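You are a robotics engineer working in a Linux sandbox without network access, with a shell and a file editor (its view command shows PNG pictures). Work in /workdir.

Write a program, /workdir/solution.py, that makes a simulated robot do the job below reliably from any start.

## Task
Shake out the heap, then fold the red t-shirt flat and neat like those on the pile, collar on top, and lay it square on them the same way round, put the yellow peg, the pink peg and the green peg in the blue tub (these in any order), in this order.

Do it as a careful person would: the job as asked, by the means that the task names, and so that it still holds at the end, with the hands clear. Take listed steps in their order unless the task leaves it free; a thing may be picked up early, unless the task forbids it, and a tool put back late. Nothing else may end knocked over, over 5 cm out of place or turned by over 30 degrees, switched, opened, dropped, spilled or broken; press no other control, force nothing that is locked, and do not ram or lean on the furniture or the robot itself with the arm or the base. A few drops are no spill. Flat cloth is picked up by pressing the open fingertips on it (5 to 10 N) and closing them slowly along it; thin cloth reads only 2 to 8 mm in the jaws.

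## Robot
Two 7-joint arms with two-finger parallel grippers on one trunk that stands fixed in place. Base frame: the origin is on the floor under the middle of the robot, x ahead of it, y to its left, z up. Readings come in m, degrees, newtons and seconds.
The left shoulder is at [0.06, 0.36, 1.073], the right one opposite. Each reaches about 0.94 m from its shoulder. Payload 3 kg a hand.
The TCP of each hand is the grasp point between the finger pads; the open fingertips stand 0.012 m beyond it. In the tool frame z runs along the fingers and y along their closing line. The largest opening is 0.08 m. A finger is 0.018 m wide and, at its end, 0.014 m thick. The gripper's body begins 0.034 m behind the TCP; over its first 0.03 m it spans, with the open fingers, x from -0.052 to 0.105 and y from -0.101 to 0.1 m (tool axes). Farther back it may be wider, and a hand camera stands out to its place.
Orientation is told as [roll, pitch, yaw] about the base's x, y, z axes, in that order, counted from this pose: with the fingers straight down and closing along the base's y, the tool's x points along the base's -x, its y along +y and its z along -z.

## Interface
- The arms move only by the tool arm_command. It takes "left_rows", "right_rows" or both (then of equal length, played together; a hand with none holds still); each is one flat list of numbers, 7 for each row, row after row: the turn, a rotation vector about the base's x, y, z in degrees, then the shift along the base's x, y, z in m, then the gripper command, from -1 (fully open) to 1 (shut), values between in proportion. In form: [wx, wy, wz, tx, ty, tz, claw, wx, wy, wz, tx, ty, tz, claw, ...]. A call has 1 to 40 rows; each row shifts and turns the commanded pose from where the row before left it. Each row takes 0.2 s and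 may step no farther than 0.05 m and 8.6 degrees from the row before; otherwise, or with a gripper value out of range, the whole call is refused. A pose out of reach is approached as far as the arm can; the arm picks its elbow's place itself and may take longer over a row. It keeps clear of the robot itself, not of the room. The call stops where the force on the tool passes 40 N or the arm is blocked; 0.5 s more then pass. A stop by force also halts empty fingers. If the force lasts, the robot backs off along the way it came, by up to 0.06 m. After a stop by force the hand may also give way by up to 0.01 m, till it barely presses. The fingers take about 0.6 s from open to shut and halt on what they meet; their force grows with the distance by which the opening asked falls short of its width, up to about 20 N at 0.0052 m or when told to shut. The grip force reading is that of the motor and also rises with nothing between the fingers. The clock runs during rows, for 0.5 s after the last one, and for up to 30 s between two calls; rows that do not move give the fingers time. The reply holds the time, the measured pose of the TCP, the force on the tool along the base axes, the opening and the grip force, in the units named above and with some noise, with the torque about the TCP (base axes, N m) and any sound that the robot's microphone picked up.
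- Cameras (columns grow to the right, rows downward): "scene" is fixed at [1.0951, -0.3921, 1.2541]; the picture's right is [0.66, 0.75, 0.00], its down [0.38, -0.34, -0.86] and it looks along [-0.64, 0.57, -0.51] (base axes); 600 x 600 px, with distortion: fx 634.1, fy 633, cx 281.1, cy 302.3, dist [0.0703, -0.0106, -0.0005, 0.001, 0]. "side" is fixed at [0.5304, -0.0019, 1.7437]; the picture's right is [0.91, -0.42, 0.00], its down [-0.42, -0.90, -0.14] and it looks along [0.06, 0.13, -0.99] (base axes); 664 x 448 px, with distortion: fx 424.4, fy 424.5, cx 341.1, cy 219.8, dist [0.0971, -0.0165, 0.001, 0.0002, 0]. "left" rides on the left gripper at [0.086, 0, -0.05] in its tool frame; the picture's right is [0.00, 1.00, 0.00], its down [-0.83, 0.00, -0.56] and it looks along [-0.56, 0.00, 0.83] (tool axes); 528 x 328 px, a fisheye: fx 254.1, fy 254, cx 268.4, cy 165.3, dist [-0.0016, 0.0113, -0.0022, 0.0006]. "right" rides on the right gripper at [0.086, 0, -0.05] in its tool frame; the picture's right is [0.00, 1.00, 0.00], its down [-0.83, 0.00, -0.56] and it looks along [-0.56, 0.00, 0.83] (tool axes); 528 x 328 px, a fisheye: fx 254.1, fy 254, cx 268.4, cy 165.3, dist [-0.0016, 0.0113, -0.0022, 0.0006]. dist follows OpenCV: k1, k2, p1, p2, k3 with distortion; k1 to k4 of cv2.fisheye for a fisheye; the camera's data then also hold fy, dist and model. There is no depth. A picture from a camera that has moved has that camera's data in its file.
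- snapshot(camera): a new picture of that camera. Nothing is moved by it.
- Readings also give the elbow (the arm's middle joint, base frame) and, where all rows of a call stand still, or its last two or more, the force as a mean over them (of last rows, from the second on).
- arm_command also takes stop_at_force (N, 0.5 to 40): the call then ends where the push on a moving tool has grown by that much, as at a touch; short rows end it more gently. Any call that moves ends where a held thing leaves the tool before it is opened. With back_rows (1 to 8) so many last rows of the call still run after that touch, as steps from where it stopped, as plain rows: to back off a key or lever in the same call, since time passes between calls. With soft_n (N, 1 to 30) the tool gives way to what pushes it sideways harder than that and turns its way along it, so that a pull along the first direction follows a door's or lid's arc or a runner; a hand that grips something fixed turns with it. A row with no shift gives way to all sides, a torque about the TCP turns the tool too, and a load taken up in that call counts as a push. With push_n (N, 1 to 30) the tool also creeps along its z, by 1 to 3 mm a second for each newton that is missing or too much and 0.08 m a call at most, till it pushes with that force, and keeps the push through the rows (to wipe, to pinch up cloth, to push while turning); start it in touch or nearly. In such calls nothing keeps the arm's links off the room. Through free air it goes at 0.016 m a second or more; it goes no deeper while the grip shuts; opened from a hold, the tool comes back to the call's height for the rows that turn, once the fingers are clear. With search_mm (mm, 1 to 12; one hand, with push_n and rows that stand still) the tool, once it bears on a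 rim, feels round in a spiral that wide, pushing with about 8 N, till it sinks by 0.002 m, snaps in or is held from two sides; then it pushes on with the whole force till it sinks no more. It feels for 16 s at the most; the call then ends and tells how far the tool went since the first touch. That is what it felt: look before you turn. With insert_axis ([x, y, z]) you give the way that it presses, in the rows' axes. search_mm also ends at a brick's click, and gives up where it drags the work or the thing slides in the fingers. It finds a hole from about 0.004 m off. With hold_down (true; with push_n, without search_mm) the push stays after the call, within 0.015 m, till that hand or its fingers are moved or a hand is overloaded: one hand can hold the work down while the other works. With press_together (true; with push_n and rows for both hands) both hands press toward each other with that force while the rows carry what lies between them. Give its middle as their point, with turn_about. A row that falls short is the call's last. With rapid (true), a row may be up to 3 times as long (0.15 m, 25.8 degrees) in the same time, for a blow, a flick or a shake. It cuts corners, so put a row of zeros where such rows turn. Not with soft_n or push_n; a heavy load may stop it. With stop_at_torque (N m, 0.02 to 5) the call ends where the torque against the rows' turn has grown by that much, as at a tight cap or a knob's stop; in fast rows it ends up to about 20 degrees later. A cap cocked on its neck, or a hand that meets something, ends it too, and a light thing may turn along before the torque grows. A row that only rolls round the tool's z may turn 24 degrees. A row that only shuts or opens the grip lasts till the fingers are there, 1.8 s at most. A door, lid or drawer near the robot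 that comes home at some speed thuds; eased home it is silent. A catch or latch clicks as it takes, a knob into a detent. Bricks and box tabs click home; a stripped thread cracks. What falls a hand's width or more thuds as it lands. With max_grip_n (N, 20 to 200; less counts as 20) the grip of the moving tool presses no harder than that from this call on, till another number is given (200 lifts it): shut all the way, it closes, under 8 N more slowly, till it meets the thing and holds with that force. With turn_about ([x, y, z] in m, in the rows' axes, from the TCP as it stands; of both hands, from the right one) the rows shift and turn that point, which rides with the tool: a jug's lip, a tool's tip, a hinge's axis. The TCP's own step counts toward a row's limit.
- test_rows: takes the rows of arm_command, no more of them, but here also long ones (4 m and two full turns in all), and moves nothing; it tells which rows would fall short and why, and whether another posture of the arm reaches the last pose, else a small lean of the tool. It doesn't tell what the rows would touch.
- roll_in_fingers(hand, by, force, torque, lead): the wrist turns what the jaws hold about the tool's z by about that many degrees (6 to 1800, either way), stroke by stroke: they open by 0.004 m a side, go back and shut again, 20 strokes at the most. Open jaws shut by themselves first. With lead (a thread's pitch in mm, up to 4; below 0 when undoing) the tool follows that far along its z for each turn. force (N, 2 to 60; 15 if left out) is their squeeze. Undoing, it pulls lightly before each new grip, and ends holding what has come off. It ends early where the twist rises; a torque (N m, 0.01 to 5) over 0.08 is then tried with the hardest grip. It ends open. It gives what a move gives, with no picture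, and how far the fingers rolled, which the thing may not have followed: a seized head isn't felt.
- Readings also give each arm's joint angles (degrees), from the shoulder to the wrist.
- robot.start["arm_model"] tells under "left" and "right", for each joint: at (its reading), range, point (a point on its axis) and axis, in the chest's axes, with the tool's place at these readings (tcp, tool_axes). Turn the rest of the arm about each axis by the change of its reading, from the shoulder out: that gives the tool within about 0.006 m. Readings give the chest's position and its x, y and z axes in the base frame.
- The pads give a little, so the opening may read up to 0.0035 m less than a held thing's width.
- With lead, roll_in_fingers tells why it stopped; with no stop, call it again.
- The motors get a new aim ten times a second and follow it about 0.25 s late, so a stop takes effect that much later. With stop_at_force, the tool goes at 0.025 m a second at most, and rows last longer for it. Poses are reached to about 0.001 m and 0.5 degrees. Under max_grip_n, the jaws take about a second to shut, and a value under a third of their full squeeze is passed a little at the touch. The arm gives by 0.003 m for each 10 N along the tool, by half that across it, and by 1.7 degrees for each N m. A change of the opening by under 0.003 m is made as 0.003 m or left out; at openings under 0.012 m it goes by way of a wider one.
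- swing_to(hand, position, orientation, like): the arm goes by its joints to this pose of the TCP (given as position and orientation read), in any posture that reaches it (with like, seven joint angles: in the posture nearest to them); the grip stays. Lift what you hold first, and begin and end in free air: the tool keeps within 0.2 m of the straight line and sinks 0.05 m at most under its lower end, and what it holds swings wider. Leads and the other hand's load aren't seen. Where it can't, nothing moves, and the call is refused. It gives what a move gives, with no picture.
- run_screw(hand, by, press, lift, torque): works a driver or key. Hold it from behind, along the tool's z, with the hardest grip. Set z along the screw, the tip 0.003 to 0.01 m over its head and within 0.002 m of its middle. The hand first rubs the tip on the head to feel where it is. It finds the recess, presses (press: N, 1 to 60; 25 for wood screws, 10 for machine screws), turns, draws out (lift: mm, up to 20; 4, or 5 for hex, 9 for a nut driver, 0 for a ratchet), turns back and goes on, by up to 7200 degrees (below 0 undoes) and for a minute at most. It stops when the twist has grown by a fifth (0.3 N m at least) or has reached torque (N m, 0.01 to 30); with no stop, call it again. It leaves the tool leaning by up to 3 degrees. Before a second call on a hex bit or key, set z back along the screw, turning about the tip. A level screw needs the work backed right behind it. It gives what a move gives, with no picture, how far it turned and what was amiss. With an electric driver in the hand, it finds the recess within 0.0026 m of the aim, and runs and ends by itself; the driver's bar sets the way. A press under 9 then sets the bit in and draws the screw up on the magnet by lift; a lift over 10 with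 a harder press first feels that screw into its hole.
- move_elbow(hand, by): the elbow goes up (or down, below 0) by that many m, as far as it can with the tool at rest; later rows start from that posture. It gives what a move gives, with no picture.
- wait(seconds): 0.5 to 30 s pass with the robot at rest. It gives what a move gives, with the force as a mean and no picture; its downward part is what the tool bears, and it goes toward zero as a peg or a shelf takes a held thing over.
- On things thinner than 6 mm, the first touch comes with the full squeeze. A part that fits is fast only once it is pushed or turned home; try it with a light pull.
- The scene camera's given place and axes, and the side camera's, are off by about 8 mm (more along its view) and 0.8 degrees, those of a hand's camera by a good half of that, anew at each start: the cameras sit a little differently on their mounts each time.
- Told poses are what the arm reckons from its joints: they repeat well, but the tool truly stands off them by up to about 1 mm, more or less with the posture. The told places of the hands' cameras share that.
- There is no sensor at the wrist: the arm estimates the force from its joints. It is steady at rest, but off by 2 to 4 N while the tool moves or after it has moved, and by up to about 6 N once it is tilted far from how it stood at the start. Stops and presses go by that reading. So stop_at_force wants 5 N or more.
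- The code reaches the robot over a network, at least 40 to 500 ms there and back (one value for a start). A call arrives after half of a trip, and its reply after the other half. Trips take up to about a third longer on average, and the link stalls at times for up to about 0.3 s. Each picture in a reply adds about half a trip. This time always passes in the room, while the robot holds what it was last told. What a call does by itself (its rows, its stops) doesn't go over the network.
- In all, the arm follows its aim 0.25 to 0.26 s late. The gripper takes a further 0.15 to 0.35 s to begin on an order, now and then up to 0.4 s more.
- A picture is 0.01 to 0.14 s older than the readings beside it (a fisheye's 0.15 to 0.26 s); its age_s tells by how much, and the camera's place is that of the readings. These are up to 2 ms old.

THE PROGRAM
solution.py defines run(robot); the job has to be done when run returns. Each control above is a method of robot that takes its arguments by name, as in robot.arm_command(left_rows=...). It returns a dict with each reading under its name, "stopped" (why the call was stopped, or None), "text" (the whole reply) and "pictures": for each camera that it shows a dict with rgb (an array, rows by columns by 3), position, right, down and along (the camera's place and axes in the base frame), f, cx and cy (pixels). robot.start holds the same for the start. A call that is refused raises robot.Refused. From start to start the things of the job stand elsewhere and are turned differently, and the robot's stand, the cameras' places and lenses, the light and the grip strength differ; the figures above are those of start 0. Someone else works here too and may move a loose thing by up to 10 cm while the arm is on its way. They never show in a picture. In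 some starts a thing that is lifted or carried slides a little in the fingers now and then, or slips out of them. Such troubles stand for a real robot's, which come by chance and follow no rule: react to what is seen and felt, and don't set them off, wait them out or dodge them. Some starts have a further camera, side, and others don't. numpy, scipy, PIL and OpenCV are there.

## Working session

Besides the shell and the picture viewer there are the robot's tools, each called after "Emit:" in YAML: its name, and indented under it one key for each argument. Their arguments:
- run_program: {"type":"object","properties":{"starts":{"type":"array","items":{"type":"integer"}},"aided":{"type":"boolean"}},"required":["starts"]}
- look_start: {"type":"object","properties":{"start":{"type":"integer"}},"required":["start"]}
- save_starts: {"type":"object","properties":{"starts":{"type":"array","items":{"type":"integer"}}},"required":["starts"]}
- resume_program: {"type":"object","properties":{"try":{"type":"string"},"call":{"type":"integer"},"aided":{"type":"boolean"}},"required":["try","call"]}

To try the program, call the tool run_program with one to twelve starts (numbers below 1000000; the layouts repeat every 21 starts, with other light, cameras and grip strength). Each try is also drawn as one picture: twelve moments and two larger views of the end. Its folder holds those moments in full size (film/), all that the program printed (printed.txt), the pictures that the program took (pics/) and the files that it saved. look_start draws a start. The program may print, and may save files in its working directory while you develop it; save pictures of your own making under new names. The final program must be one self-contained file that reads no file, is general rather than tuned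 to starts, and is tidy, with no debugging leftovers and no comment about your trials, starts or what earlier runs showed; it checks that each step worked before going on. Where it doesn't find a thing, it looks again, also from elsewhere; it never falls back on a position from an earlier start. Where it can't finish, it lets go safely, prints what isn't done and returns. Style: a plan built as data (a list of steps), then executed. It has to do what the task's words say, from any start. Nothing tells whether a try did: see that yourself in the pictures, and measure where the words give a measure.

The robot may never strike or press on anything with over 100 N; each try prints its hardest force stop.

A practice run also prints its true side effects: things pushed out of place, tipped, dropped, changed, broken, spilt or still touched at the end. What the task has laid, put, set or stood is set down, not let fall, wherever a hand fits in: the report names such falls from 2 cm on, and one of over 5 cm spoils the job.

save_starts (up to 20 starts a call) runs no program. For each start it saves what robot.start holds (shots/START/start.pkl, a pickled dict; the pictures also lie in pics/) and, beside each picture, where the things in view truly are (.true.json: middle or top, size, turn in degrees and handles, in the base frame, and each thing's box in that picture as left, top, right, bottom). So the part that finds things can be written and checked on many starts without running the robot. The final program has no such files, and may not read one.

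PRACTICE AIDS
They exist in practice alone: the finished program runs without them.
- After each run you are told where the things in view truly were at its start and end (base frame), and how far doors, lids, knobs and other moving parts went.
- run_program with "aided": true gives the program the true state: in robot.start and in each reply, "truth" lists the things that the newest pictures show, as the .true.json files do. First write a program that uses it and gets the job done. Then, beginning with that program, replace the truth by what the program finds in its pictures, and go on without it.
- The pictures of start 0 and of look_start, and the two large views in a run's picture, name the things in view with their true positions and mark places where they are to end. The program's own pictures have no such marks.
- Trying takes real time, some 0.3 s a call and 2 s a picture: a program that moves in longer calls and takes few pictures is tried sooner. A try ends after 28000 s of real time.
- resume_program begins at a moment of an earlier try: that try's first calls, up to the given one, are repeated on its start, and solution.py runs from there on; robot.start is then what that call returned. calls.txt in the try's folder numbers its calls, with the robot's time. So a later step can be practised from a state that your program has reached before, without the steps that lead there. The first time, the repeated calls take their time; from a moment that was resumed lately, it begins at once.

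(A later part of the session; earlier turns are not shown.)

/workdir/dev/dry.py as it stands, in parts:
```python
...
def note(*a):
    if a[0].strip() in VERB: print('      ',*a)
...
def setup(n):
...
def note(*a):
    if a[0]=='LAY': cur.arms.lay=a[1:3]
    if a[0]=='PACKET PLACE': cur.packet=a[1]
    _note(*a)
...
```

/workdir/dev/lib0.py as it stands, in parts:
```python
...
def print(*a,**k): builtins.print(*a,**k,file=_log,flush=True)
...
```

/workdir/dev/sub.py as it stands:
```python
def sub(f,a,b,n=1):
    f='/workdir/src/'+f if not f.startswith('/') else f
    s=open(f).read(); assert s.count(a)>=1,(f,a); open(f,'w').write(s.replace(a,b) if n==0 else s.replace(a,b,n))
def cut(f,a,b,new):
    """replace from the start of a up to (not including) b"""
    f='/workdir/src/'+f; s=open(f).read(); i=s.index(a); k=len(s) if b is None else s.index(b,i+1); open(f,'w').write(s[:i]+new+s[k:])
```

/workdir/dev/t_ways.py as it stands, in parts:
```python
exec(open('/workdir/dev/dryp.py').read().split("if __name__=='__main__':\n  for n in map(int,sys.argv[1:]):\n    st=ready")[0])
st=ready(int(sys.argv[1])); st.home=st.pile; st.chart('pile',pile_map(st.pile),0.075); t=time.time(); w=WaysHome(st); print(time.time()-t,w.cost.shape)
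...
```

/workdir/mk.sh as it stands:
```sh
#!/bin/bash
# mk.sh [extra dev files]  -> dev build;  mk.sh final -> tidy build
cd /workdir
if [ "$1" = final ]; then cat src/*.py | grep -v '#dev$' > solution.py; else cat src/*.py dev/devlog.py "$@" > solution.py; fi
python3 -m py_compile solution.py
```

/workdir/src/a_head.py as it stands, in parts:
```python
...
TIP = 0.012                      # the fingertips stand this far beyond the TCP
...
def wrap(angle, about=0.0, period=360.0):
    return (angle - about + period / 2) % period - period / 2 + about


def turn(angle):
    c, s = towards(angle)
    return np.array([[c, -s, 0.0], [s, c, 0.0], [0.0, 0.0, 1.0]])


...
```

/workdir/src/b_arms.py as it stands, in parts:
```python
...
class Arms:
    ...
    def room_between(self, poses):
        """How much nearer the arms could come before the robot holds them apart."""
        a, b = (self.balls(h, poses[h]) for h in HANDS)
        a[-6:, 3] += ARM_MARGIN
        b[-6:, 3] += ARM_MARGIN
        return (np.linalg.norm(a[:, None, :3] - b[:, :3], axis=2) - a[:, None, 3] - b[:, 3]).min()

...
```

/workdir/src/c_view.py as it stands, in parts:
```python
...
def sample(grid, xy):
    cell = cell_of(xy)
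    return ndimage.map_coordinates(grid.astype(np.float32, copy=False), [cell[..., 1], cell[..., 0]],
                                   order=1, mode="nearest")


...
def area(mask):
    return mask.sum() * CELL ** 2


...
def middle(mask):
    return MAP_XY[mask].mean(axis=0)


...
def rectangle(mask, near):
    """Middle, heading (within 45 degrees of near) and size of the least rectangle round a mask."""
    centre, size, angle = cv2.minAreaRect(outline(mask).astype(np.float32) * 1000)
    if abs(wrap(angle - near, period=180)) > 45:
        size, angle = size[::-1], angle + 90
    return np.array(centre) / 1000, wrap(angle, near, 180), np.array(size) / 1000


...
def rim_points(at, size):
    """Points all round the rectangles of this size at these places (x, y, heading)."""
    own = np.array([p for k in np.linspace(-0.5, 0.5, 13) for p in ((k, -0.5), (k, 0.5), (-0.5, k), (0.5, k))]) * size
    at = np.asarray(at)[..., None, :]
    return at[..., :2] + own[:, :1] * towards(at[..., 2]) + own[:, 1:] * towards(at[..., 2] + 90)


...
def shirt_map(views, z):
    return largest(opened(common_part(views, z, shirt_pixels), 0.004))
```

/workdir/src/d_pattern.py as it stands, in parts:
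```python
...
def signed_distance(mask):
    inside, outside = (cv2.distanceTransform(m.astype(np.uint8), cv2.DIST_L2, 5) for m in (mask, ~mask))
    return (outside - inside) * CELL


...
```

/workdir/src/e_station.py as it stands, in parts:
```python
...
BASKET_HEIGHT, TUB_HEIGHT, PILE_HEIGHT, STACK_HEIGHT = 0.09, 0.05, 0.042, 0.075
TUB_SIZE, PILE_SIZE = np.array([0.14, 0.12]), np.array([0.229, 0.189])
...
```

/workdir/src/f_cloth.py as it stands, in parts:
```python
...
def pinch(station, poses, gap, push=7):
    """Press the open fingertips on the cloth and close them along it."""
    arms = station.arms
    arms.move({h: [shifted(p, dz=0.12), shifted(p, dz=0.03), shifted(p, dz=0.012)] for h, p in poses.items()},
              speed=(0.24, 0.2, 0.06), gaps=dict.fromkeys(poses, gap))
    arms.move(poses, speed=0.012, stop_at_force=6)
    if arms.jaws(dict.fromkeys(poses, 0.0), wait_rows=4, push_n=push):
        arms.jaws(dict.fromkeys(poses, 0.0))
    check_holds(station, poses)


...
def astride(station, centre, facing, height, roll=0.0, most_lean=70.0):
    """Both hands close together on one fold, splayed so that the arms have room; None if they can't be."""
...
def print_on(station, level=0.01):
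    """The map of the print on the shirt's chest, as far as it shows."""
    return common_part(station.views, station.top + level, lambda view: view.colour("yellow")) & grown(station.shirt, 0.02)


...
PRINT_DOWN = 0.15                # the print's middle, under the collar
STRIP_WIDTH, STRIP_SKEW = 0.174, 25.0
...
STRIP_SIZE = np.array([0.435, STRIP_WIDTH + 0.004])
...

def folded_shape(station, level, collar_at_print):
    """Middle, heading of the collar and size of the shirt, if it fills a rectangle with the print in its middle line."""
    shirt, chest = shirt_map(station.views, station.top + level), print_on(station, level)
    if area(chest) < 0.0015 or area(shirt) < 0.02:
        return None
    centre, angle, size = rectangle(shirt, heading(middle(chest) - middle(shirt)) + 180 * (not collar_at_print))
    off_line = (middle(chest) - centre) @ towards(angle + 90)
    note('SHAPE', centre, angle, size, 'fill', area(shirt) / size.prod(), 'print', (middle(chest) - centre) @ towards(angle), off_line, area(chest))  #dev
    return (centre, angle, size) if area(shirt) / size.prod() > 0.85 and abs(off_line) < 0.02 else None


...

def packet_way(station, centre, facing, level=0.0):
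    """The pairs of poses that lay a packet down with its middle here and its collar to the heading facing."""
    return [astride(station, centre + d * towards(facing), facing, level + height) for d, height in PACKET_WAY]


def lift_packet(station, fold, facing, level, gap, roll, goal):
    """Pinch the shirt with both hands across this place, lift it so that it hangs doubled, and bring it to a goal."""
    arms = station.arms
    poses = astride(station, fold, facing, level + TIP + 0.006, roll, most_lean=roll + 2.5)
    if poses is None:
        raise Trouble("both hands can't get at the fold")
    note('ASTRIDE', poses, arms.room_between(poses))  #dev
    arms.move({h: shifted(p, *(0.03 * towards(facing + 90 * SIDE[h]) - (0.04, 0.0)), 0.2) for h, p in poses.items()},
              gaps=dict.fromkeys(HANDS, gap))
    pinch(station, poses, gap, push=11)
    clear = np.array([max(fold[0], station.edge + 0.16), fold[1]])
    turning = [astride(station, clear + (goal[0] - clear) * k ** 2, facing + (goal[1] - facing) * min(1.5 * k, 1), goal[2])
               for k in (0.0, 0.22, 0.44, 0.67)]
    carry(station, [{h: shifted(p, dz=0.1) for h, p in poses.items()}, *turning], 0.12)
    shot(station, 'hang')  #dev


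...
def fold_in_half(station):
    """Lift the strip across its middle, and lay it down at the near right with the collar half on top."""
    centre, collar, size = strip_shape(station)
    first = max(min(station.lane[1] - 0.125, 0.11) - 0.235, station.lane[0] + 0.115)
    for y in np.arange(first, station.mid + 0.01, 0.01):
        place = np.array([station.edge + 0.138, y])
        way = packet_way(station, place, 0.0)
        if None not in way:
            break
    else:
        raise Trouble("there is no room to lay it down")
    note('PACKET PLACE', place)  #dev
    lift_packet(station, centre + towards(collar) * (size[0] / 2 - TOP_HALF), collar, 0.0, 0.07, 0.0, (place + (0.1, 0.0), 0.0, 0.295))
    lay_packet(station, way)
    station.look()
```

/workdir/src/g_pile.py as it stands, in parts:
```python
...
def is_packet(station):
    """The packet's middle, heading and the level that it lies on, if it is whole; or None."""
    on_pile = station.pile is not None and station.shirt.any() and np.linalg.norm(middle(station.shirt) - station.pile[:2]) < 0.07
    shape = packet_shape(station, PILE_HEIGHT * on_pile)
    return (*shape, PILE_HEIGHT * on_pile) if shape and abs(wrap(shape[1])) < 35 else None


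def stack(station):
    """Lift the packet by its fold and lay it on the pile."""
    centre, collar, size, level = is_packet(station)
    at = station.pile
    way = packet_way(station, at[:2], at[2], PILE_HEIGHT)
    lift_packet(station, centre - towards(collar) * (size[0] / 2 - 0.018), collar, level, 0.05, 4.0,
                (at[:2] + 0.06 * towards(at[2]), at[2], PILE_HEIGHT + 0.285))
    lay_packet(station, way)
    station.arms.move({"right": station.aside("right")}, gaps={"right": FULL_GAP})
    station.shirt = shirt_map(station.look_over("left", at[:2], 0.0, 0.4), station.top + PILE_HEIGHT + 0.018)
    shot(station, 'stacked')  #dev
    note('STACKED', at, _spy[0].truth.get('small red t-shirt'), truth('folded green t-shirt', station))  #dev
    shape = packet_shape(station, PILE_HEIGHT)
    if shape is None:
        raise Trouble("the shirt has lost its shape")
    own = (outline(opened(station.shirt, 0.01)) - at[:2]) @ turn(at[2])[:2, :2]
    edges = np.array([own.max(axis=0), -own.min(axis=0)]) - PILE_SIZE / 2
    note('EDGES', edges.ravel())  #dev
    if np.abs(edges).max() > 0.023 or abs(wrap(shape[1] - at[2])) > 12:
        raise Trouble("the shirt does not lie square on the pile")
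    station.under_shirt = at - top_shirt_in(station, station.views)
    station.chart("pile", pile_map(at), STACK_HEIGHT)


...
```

View /workdir/dev/m.jpg

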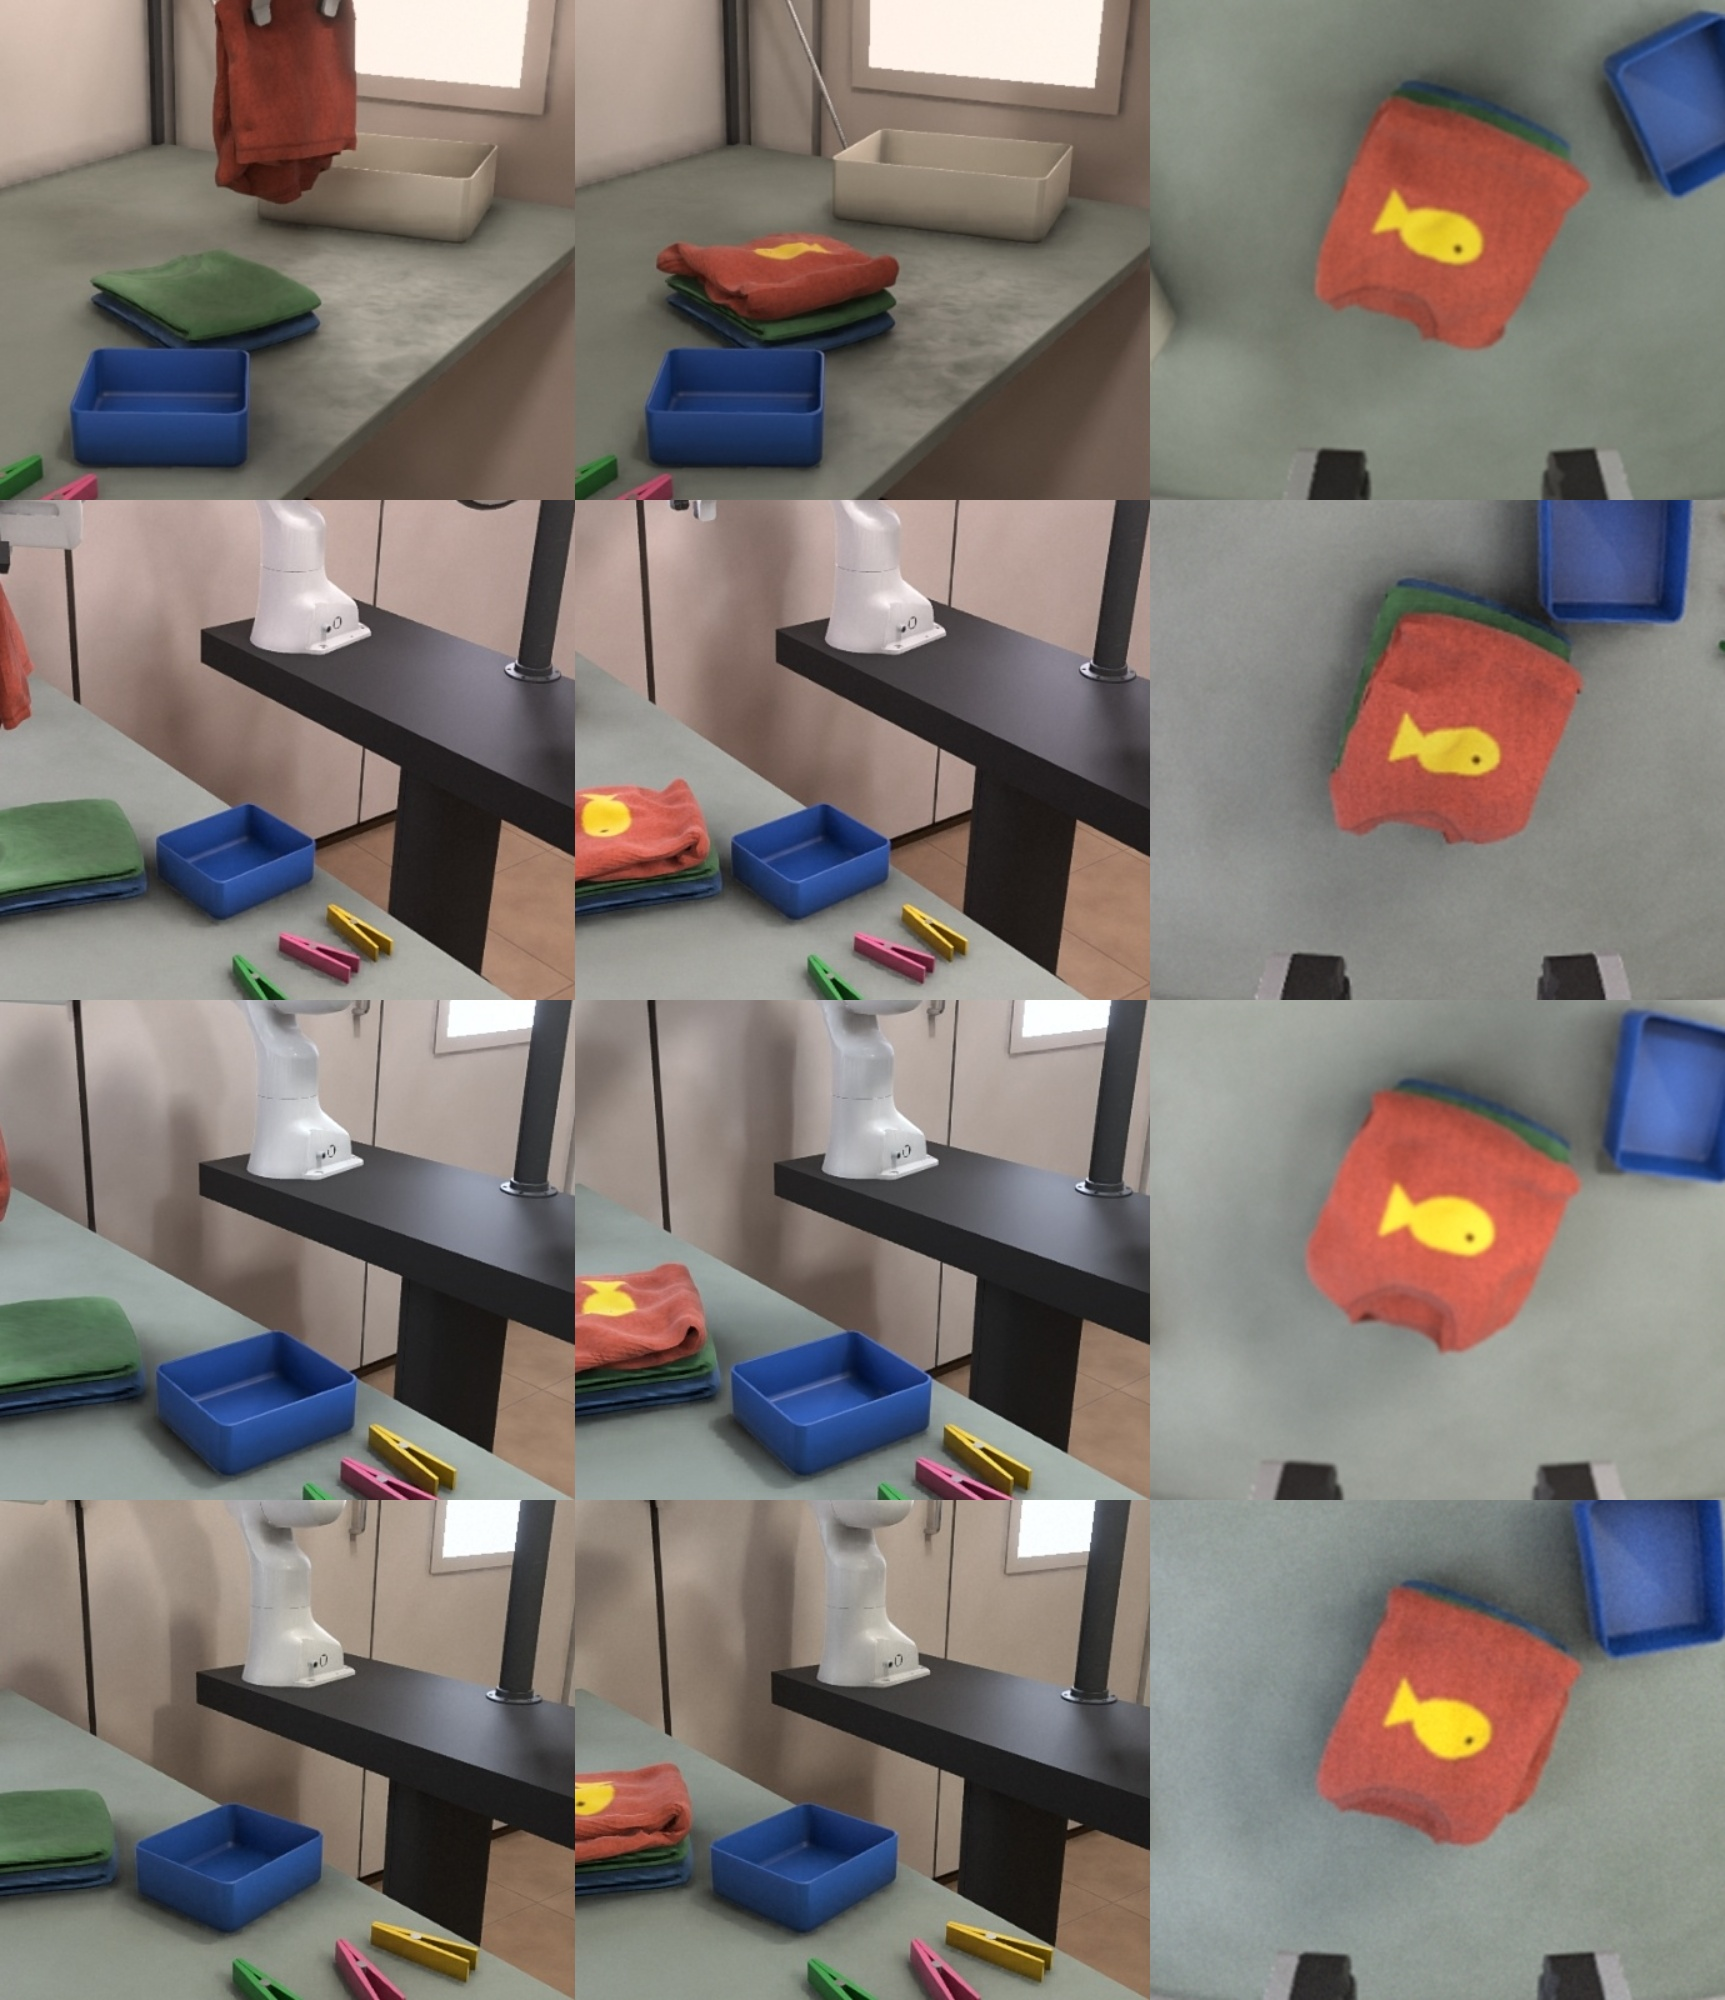

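```bash
cd /workdir && cat > /tmp/t.py <<'EOF'
exec(open('/workdir/dev/dry.py').read().split("if __name__")[0])
st=setup(2); a=st.arms; st.things={}; st.heights*=0
for y in np.arange(-0.26,-0.1,0.02):
    print(round(y,2),[(lambda p:None if p is None else round(a.room_between(p),3))(astride(st,np.array([0.565,y]),f,TIP+0.006,4.0,most_lean=6.5)) for f in(-15,-10,-5,0,5,10,15)], [None not in packet_way(st,np.array([0.655,y]),f) for f in (-15,-10,-5,0,5,10)])
EOF
python3 /tmp/t.py
```

```text
-0.26 [np.float64(0.011), np.float64(0.011), np.float64(0.011), np.float64(0.008), np.float64(0.008), np.float64(0.01), np.float64(0.01)] [False, False, False, True, True, True]
-0.24 [np.float64(0.011), np.float64(0.011), np.float64(0.011), np.float64(0.011), np.float64(0.011), np.float64(0.009), np.float64(0.008)] [False, True, True, True, True, True]
-0.22 [np.float64(0.011), np.float64(0.011), np.float64(0.011), np.float64(0.011), np.float64(0.011), np.float64(0.009), np.float64(0.011)] [True, True, True, True, True, True]
-0.2 [np.float64(0.011), np.float64(0.011), np.float64(0.011), np.float64(0.011), np.float64(0.01), np.float64(0.011), np.float64(0.01)] [True, True, True, True, True, True]
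-0.18 [np.float64(0.011), np.float64(0.011), np.float64(0.011), np.float64(0.011), np.float64(0.009), np.float64(0.011), np.float64(0.01)] [True, True, True, True, True, True]
-0.16 [np.float64(0.011), np.float64(0.011), np.float64(0.011), np.float64(0.011), np.float64(0.011), np.float64(0.011), np.float64(0.011)] [True, True, True, True, True, True]
-0.14 [np.float64(0.011), np.float64(0.011), np.float64(0.011), np.float64(0.011), np.float64(0.011), np.float64(0.011), np.float64(0.011)] [True, True, True, True, True, True]
-0.12 [np.float64(0.011), np.float64(0.011), np.float64(0.011), np.float64(0.011), np.float64(0.011), np.float64(0.011), np.float64(0.011)] [True, True, True, True, True, True]
```

```bash
cd /workdir && cat > /tmp/e.py <<'EOF'
exec(open('/workdir/dev/sub.py').read())
cut('f_cloth.py','def folded_shape','def packet_way','''def folded_shape(station, level, about, print_at):
    """Middle, heading (near about) and size of the shirt, if it fills a rectangle with the print so far from its middle."""
    shirt, chest = shirt_map(station.views, station.top + level), print_on(station, level)
    if area(chest) < 0.0015 or area(shirt) < 0.02:
        return None
    centre, angle, size = rectangle(shirt, about)
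    off = (middle(chest) - centre) @ turn(angle)[:2, :2] - (print_at, 0.0)
    note('SHAPE', centre, angle, size, 'fill', round(area(shirt) / size.prod(), 3), 'print', off, round(area(chest), 4))  #dev
    return (centre, angle, size) if area(shirt) / size.prod() > 0.82 and (np.abs(off) < (0.035, 0.021)).all() else None


def strip_shape(station):
    shape = folded_shape(station, 0.01, 90 - STRIP_SKEW, STRIP_SIZE[0] / 2 - PRINT_DOWN)
    return shape if shape and (np.abs(shape[2] - STRIP_SIZE) < (0.035, 0.022)).all() else None


def packet_shape(station, level, about):
    shape = folded_shape(station, level + 0.018, about, -0.02)
    return shape if shape and (np.abs(shape[2] - PILE_SIZE) < 0.025).all() else None


''')
sub('f_cloth.py','''        if None not in way:
            break''','''        if None not in way and fold_grasp(station, place - (0.095, 0.018), 0.0, 0.0, 4.0):
            break''')
sub('f_cloth.py','''def lift_packet(station''','''def fold_grasp(station, fold, facing, level, roll):
    return astride(station, fold, facing, level + TIP + 0.006, roll, most_lean=roll + 2.5)


def lift_packet(station''')
sub('f_cloth.py','''    arms = station.arms
    poses = astride(station, fold, facing, level + TIP + 0.006, roll, most_lean=roll + 2.5)
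''','''    arms, poses = station.arms, fold_grasp(station, fold, facing, level, roll)
''')
sub('g_pile.py','''    shape = packet_shape(station, PILE_HEIGHT * on_pile)
    return (*shape, PILE_HEIGHT * on_pile) if shape and abs(wrap(shape[1])) < 35 else None''','''    shape = packet_shape(station, PILE_HEIGHT * on_pile, station.pile[2] if on_pile else 0.0)
    return shape and (*shape, PILE_HEIGHT * on_pile)''')
sub('g_pile.py','shape = packet_shape(station, PILE_HEIGHT)\n','shape = packet_shape(station, PILE_HEIGHT, at[2])\n')
sub('g_pile.py','abs(wrap(shape[1] - at[2])) > 12','abs(shape[1] - at[2]) > 12')
EOF
python3 /tmp/e.py; cat dev/tp.sh; (V="PACKET PLACE" python3 dev/dry.py 0 1 2 3 4 5 6 7 8 10 > /tmp/a.txt 2>&1 & V="PACKET PLACE" python3 dev/dry.py 11 12 13 14 15 17 18 19 20 > /tmp/b.txt 2>&1; wait; cat /tmp/a.txt /tmp/b.txt | cut -c1-200)
```

```text
cd /workdir; (python3 dev/dryp.py 0 1 2 3 4 5 6 7 8 10 > /tmp/a.txt 2>&1 &  python3 dev/dryp.py 11 12 13 14 15 17 18 19 20 > /tmp/b.txt 2>&1; wait); cat /tmp/a.txt /tmp/b.txt | cut -c1-330
0 lane [-0.366  0.096] edge 0.521 top 0.741 frame -0.8
       PACKET PLACE [ 0.659 -0.201]
1 lane [-0.33   0.132] edge 0.515 top 0.740 frame 0.2
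       PACKET PLACE [ 0.653 -0.155]
2 lane [-0.396  0.136] edge 0.519 top 0.740 frame 0.0
       PACKET PLACE [ 0.657 -0.204]
3 lane [-0.346  0.184] edge 0.513 top 0.740 frame 0.0
       PACKET PLACE [ 0.651 -0.156]
4 lane [-0.328  0.168] edge 0.517 top 0.740 frame 0.0
    ! ['take', 'pinch_ends', 'pinch'] {'hit left': ((-0.005), 2, ((0.82), (0.13), (0.76), (-128.67), (15.0), (18.74)))}
    ! ['take', 'pinch_ends', 'pinch'] {'hit left': ((-0.017), 0, ((0.82), (0.13), (0.75), (-128.67), (15.0), (18.74)))}
       PACKET PLACE [ 0.655 -0.162]
5 lane [-0.246  0.196] edge 0.521 top 0.740 frame 0.0
       PACKET PLACE [ 0.659 -0.101]
6 lane [-0.366  0.138] edge 0.515 top 0.741 frame 0.8
       PACKET PLACE [ 0.653 -0.172]
7 lane [-0.312  0.224] edge 0.519 top 0.740 frame -0.2
       PACKET PLACE [ 0.657 -0.136]
8 lane [-0.296  0.204] edge 0.517 top 0.740 frame 0.0
       PACKET PLACE [ 0.655 -0.116]
10 lane [-0.232  0.24 ] edge 0.517 top 0.740 frame 0.0
       PACKET PLACE [ 0.655 -0.107]
11 lane [-0.376  0.116] edge 0.521 top 0.741 frame -0.2
       PACKET PLACE [ 0.659 -0.204]
12 lane [-0.34   0.126] edge 0.511 top 0.740 frame -0.5
       PACKET PLACE [ 0.649 -0.175]
13 lane [-0.307  0.222] edge 0.511 top 0.740 frame 0.0
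       PACKET PLACE [ 0.649 -0.138]
14 lane [-0.348  0.156] edge 0.515 top 0.740 frame 0.0
       PACKET PLACE [ 0.653 -0.184]
15 lane [-0.176  0.232] edge 0.515 top 0.740 frame 0.0
       PACKET PLACE [ 0.653 -0.061]
17 lane [-0.274  0.238] edge 0.517 top 0.740 frame 0.0
       PACKET PLACE [ 0.655 -0.105]
18 lane [-0.35   0.112] edge 0.511 top 0.740 frame 0.0
       PACKET PLACE [ 0.649 -0.165]
19 lane [-0.282  0.266] edge 0.517 top 0.740 frame 0.8
       PACKET PLACE [ 0.655 -0.125]
20 lane [-0.378  0.146] edge 0.517 top 0.740 frame 0.5
       PACKET PLACE [ 0.655 -0.194]
```

```bash
cd /workdir && cat dev/dryp.py; bash dev/tp.sh
```

```text
exec(open('/workdir/dev/dry.py').read().split("if __name__")[0])
rng=np.random.default_rng(int(os.environ.get('SEED',1)))
def find_pile(st,near):
    if st.fresh:
        st.pile=st.pile+np.r_[rng.normal(0,0.004,2),rng.normal(0,1.5)]; st.fresh=False
    st.log.append(f'({st.pile[0]:.3f},{st.pile[1]:.3f},{st.pile[2]:.0f})')
    st.chart('pile',pile_map(st.pile),STACK_HEIGHT if st.under_shirt is not None else PILE_HEIGHT); return st.pile
def note(*a):
    if a[0]=='SERIES': CUR[0].log.append(f'cost {a[2][0]:.3f}')
    if a[0]=='DRAG': CUR[0].log.append(f'drag {a[2]:.3f}'); CUR[0].fresh=True
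    if a[0]=='SLIDE': CUR[0].log.append(a[1][0]+str(a[2])); CUR[0].fresh=True
CUR=[None]
def packet_place(st):
    first = max(min(st.lane[1] - 0.125, 0.11) - 0.235, st.lane[0] + 0.115)
    for y in np.arange(first,st.mid+0.01,0.01):
        place=np.array([st.edge+0.138,y])
        if None not in packet_way(st,place,0.0): return place
def ready(n):
    st=setup(n); CUR[0]=st; st.fresh=False; st.arms.sliding=True; st.log=[]; st.things.pop('low things'); place=packet_place(st)
    st.chart('tub',rect_map(*st.T['blue tub']),0.05); st.chart('pegs',np.any([rect_map(*v) for k,v in st.T.items() if k.endswith('peg')],axis=0),0.018)
    c,a,_=st.T['folded green t-shirt']; st.pile=np.r_[c[:2],a+90]; st.shirt=rect_map(place,0,[0.226,0.2]); st.look=lambda:None
    return st
if __name__=='__main__':
  for n in map(int,sys.argv[1:]):
    st=ready(n); t0=time.time(); home=st.pile
    try:
        fetch_pile(st); st.log.append('|')
        st.under_shirt=np.zeros(3); return_pile(st); r='ok'
    except Trouble as e: r='TROUBLE '+str(e)
    print(n,home.round(2),*st.log,'off',(st.pile-home).round(3),r,'%.0fs'%(time.time()-t0),flush=True)
0 [0.89 0.19 5.75] (0.893,0.190,6) cost 0.252 drag 0.011 (0.762,0.008,0) | (0.762,0.008,0) l0 (0.817,0.013,4) r90 (0.852,0.149,-24) l90 (0.880,0.203,-27) l-90 (0.870,0.184,-15) off [ -0.023  -0.006 -20.63 ] ok 20s
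1 [0.85 0.23 3.75] (0.850,0.226,4) cost 0.123 drag 0.007 (0.777,0.054,-20) | (0.777,0.054,-20) r90 (0.818,0.143,-25) l90 (0.862,0.259,-20) l-90 (0.846,0.232,-7) off [ -0.004   0.006 -10.919] ok 12s
2 [  0.87   0.24 -18.  ] (0.873,0.237,-18) cost 0.059 drag 0.006 (0.767,-0.014,0) | (0.767,-0.014,0) r90 (0.836,0.150,-28) l90 (0.887,0.242,-23) off [ 0.014  0.005 -5.266] ok 7s
3 [ 0.89  0.27 -5.  ] (0.889,0.269,-5) cost 0.088 drag 0.001 (0.781,0.077,-20) | (0.781,0.077,-20) l90 (0.877,0.271,-22) off [ -0.012   0.002 -17.333] ok 6s
4 [ 0.87  0.27 10.  ] (0.871,0.268,10) cost 0.112 drag 0.000 (0.777,0.081,-20) | (0.777,0.081,-20) l90 (0.861,0.285,-20) l-90 (0.859,0.269,-7) off [ -0.012   0.001 -16.544] ok 14s
5 [ 0.89  0.38 -3.  ] (0.891,0.378,-3) cost 0.166 drag 0.018 (0.718,0.105,-1) | (0.718,0.105,-1) l0 (0.801,0.101,2) r90 (0.821,0.173,-22) l90 (0.884,0.384,-17) off [ -0.007   0.006 -13.61 ] ok 14s
6 [0.88 0.25 1.25] (0.883,0.253,1) cost 0.125 drag 0.011 (0.771,0.014,-5) | (0.771,0.014,-5) l0 (0.811,0.017,2) r90 (0.830,0.160,-22) l90 (0.860,0.257,-16) off [ -0.024   0.004 -16.912] ok 16s
7 [ 0.87  0.34 21.25] (0.873,0.342,21) cost 0.200 drag 0.001 (0.773,0.082,-22) | (0.773,0.082,-22) l90 (0.847,0.266,-15) l90 (0.867,0.357,-10) l-90 (0.869,0.340,2) off [ -0.003  -0.002 -19.015] ok 18s
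8 [  0.86   0.31 -16.  ] (0.863,0.312,-16) cost 0.049 drag 0.000 (0.767,0.096,-19) | (0.767,0.096,-19) l90 (0.869,0.316,-22) off [ 0.006  0.004 -5.623] ok 4s
10 [0.88 0.33 3.  ] (0.881,0.332,3) cost 0.110 drag 0.005 (0.776,0.107,-23) | (0.776,0.107,-23) l90 (0.867,0.306,-21) l90 (0.882,0.341,-17) off [  0.001   0.009 -20.358] ok 10s
11 [ 0.85  0.21 -6.75] (0.847,0.214,-7) cost 0.062 drag 0.003 (0.782,0.088,-20) | (0.782,0.088,-20) l90 (0.836,0.219,-21) off [ -0.011   0.005 -14.268] ok 7s
12 [0.84 0.22 6.5 ] (0.841,0.222,6) cost 0.090 drag 0.000 (0.769,0.060,-19) | (0.769,0.060,-19) l90 (0.846,0.245,-19) l-90 (0.839,0.225,-7) off [ -0.002   0.003 -13.222] ok 8s
13 [0.89 0.38 6.  ] (0.894,0.379,6) cost 0.114 drag 0.000 (0.773,0.085,-20) | (0.773,0.085,-20) l90 (0.878,0.406,-12) l-90 (0.875,0.391,2) off [-0.019  0.012 -3.548] ok 20s
14 [  0.89   0.25 -13.  ] (0.893,0.249,-13) cost 0.077 drag 0.000 (0.764,0.011,-4) | (0.764,0.011,-4) r90 (0.802,0.103,-31) l90 (0.899,0.255,-27) off [  0.006   0.006 -14.275] ok 10s
15 [ 0.89  0.32 -4.  ] (0.892,0.321,-4) cost 0.111 drag 0.022 (0.683,0.143,1) | (0.683,0.143,1) r0 (0.801,0.136,-3) r90 (0.819,0.188,-28) l90 (0.876,0.312,-20) off [ -0.016  -0.009 -15.891] ok 16s
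17 [  0.86   0.34 -11.  ] (0.858,0.335,-11) cost 0.043 drag 0.000 (0.767,0.122,-21) | (0.767,0.122,-21) l90 (0.860,0.348,-16) off [ 0.002  0.013 -4.911] ok 5s
18 [ 0.89  0.28 -7.  ] (0.887,0.281,-7) cost 0.232 drag 0.037 (0.768,0.024,-5) | (0.768,0.024,-5) l0 (0.811,0.019,2) r90 (0.843,0.169,-27) l90 (0.891,0.280,-25) off [  0.004  -0.001 -17.977] ok 14s
19 [0.87 0.38 3.25] (0.872,0.378,3) cost 0.116 drag 0.001 (0.763,0.095,-21) | (0.763,0.095,-21) l90 (0.876,0.375,-17) off [  0.004  -0.003 -19.872] ok 8s
20 [ 0.85  0.23 -0.5 ] (0.853,0.231,-0) cost 0.088 drag 0.000 (0.778,0.016,-4) | (0.778,0.016,-4) r90 (0.816,0.153,-19) l90 (0.843,0.228,-17) off [ -0.01   -0.003 -16.083] ok 7s
```

```bash
cd /workdir && cat > /tmp/t.py <<'EOF'
exec(open('/workdir/dev/dry.py').read().split("if __name__")[0])
for n in (0,1,2,3,5,6,12,14,15,18,20):
    st=setup(n); room=signed_distance(st.heights>0); out=[]
    for f in (0,-8,-16):
        for y in np.arange(-0.27,st.mid+0.02,0.01):
            p=np.array([st.edge+0.138-0.0012*f,y])
            if sample(room,rim_points(np.r_[p,f],PILE_SIZE)).min()<0.008: continue
            if fold_grasp(st,p-turn(f)[:2,:2]@(0.095,0.018),f,0.0,4.0) and None not in packet_way(st,p,f): out.append((f,round(y,2))); break
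    print(n,st.lane,'want %.3f'%(min(st.lane[1]-0.125,0.11)-0.235),out,flush=True)
EOF
python3 /tmp/t.py
```

```text
0 [-0.366  0.096] want -0.264 [(0, np.float64(-0.2)), (-8, np.float64(-0.22)), (-16, np.float64(-0.18))]
1 [-0.33   0.132] want -0.228 [(0, np.float64(-0.16)), (-8, np.float64(-0.16)), (-16, np.float64(-0.18))]
2 [-0.396  0.136] want -0.224 [(0, np.float64(-0.21)), (-8, np.float64(-0.22)), (-16, np.float64(-0.19))]
3 [-0.346  0.184] want -0.176 [(0, np.float64(-0.16)), (-8, np.float64(-0.17)), (-16, np.float64(-0.19))]
5 [-0.246  0.196] want -0.164 [(0, np.float64(-0.1)), (-8, np.float64(-0.11)), (-16, np.float64(-0.11))]
6 [-0.366  0.138] want -0.222 [(0, np.float64(-0.18)), (-8, np.float64(-0.19)), (-16, np.float64(-0.2))]
12 [-0.34   0.126] want -0.234 [(0, np.float64(-0.17)), (-8, np.float64(-0.18)), (-16, np.float64(-0.19))]
14 [-0.348  0.156] want -0.204 [(0, np.float64(-0.19)), (-8, np.float64(-0.21)), (-16, np.float64(-0.2))]
15 [-0.176  0.232] want -0.128 [(0, np.float64(-0.06)), (-8, np.float64(-0.06)), (-16, np.float64(-0.05))]
18 [-0.35   0.112] want -0.248 [(0, np.float64(-0.16)), (-8, np.float64(-0.18)), (-16, np.float64(-0.19))]
20 [-0.378  0.146] want -0.214 [(0, np.float64(-0.2)), (-8, np.float64(-0.21)), (-16, np.float64(-0.2))]
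```

```bash
cd /workdir && python3 - <<'EOF'
exec(open('/workdir/dev/sub.py').read())
sub('f_cloth.py','place - (0.095, 0.018)','place - (0.095, 0.012)')
sub('/workdir/dev/dryp.py','if None not in packet_way(st,place,0.0): return place','if None not in packet_way(st,place,0.0) and fold_grasp(st, place - (0.095, 0.012), 0.0, 0.0, 4.0): return place')
EOF
bash dev/tp.sh
```

```text
0 [0.89 0.19 5.75] (0.893,0.190,6) cost 0.252 drag 0.011 (0.762,0.008,0) | (0.762,0.008,0) l0 (0.817,0.013,4) r90 (0.852,0.149,-24) l90 (0.880,0.203,-27) l-90 (0.870,0.184,-15) off [ -0.023  -0.006 -20.63 ] ok 16s
1 [0.85 0.23 3.75] (0.850,0.226,4) cost 0.123 drag 0.007 (0.777,0.054,-20) | (0.777,0.054,-20) r90 (0.818,0.143,-25) l90 (0.862,0.259,-20) l-90 (0.846,0.232,-7) off [ -0.004   0.006 -10.919] ok 9s
2 [  0.87   0.24 -18.  ] (0.873,0.237,-18) cost 0.060 drag 0.002 (0.767,-0.002,-4) | (0.767,-0.002,-4) r90 (0.834,0.142,-29) l90 (0.887,0.233,-24) off [ 0.014 -0.004 -6.146] ok 6s
3 [ 0.89  0.27 -5.  ] (0.889,0.269,-5) cost 0.088 drag 0.001 (0.781,0.077,-20) | (0.781,0.077,-20) l90 (0.877,0.271,-22) off [ -0.012   0.002 -17.333] ok 5s
4 [ 0.87  0.27 10.  ] (0.871,0.268,10) cost 0.112 drag 0.000 (0.777,0.081,-20) | (0.777,0.081,-20) l90 (0.861,0.285,-20) l-90 (0.859,0.269,-7) off [ -0.012   0.001 -16.544] ok 9s
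5 [ 0.89  0.38 -3.  ] (0.891,0.378,-3) cost 0.166 drag 0.018 (0.718,0.105,-1) | (0.718,0.105,-1) l0 (0.801,0.101,2) r90 (0.821,0.173,-22) l90 (0.884,0.384,-17) off [ -0.007   0.006 -13.61 ] ok 12s
6 [0.88 0.25 1.25] (0.883,0.253,1) cost 0.127 drag 0.007 (0.751,0.027,-1) | (0.751,0.027,-1) l0 (0.811,0.030,2) r90 (0.834,0.172,-25) l90 (0.873,0.287,-17) l-90 (0.874,0.246,8) off [-0.009 -0.007  6.39 ] ok 14s
7 [ 0.87  0.34 21.25] (0.873,0.342,21) cost 0.200 drag 0.001 (0.769,0.082,-19) | (0.769,0.082,-19) l90 (0.875,0.376,-14) l-90 (0.878,0.339,12) off [ 0.006 -0.003 -9.462] ok 11s
8 [  0.86   0.31 -16.  ] (0.863,0.312,-16) cost 0.050 drag 0.014 (0.767,0.096,-19) | (0.767,0.096,-19) l90 (0.869,0.316,-22) off [ 0.006  0.004 -5.623] ok 4s
10 [0.88 0.33 3.  ] (0.881,0.332,3) cost 0.110 drag 0.005 (0.776,0.107,-23) | (0.776,0.107,-23) l90 (0.867,0.306,-21) l90 (0.882,0.341,-17) off [  0.001   0.009 -20.358] ok 10s
11 [ 0.85  0.21 -6.75] (0.847,0.214,-7) cost 0.062 drag 0.003 (0.782,0.088,-20) | (0.782,0.088,-20) l90 (0.836,0.219,-21) off [ -0.011   0.005 -14.268] ok 4s
12 [0.84 0.22 6.5 ] (0.841,0.222,6) cost 0.090 drag 0.000 (0.769,0.060,-19) | (0.769,0.060,-19) l90 (0.846,0.245,-19) l-90 (0.839,0.225,-7) off [ -0.002   0.003 -13.222] ok 7s
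13 [0.89 0.38 6.  ] (0.894,0.379,6) cost 0.114 drag 0.000 (0.773,0.085,-20) | (0.773,0.085,-20) l90 (0.878,0.406,-12) l-90 (0.875,0.391,2) off [-0.019  0.012 -3.548] ok 14s
14 [  0.89   0.25 -13.  ] (0.893,0.249,-13) cost 0.077 drag 0.000 (0.764,0.011,-4) | (0.764,0.011,-4) r90 (0.802,0.103,-31) l90 (0.899,0.255,-27) off [  0.006   0.006 -14.275] ok 6s
15 [ 0.89  0.32 -4.  ] (0.892,0.321,-4) cost 0.111 drag 0.022 (0.683,0.143,1) | (0.683,0.143,1) r0 (0.801,0.136,-3) r90 (0.819,0.188,-28) l90 (0.876,0.312,-20) off [ -0.016  -0.009 -15.891] ok 12s
17 [  0.86   0.34 -11.  ] (0.858,0.335,-11) cost 0.043 drag 0.000 (0.767,0.122,-21) | (0.767,0.122,-21) l90 (0.860,0.348,-16) off [ 0.002  0.013 -4.911] ok 4s
18 [ 0.89  0.28 -7.  ] (0.887,0.281,-7) cost 0.283 drag 0.035 (0.758,0.036,-1) | (0.758,0.036,-1) l0 (0.821,0.036,6) r90 (0.845,0.167,-27) l90 (0.895,0.277,-26) off [  0.008  -0.004 -18.657] ok 14s
19 [0.87 0.38 3.25] (0.872,0.378,3) cost 0.116 drag 0.001 (0.763,0.095,-21) | (0.763,0.095,-21) l90 (0.876,0.375,-17) off [  0.004  -0.003 -19.872] ok 9s
20 [ 0.85  0.23 -0.5 ] (0.853,0.231,-0) cost 0.088 drag 0.000 (0.778,0.016,-4) | (0.778,0.016,-4) r90 (0.816,0.153,-19) l90 (0.843,0.228,-17) off [ -0.01   -0.003 -16.083] ok 7s
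```

```bash
cd /workdir && cat > dev/upto.py <<'EOF'
MOST_SETBACKS=0
PLAN=PLAN[:9]
EOF
./mk.sh dev/upto.py && python3 -c "
import solution as s; print([x.name for x in s.PLAN])"
```

```text
['find the table and the heap', 'shake out the heap', 'lay a shoulder of the shirt bare', 'spread the shirt out', 'smooth it with its chest up', 'fold its sides under', 'fold it in half', 'bring the pile within reach', 'lay the shirt on the pile']
```

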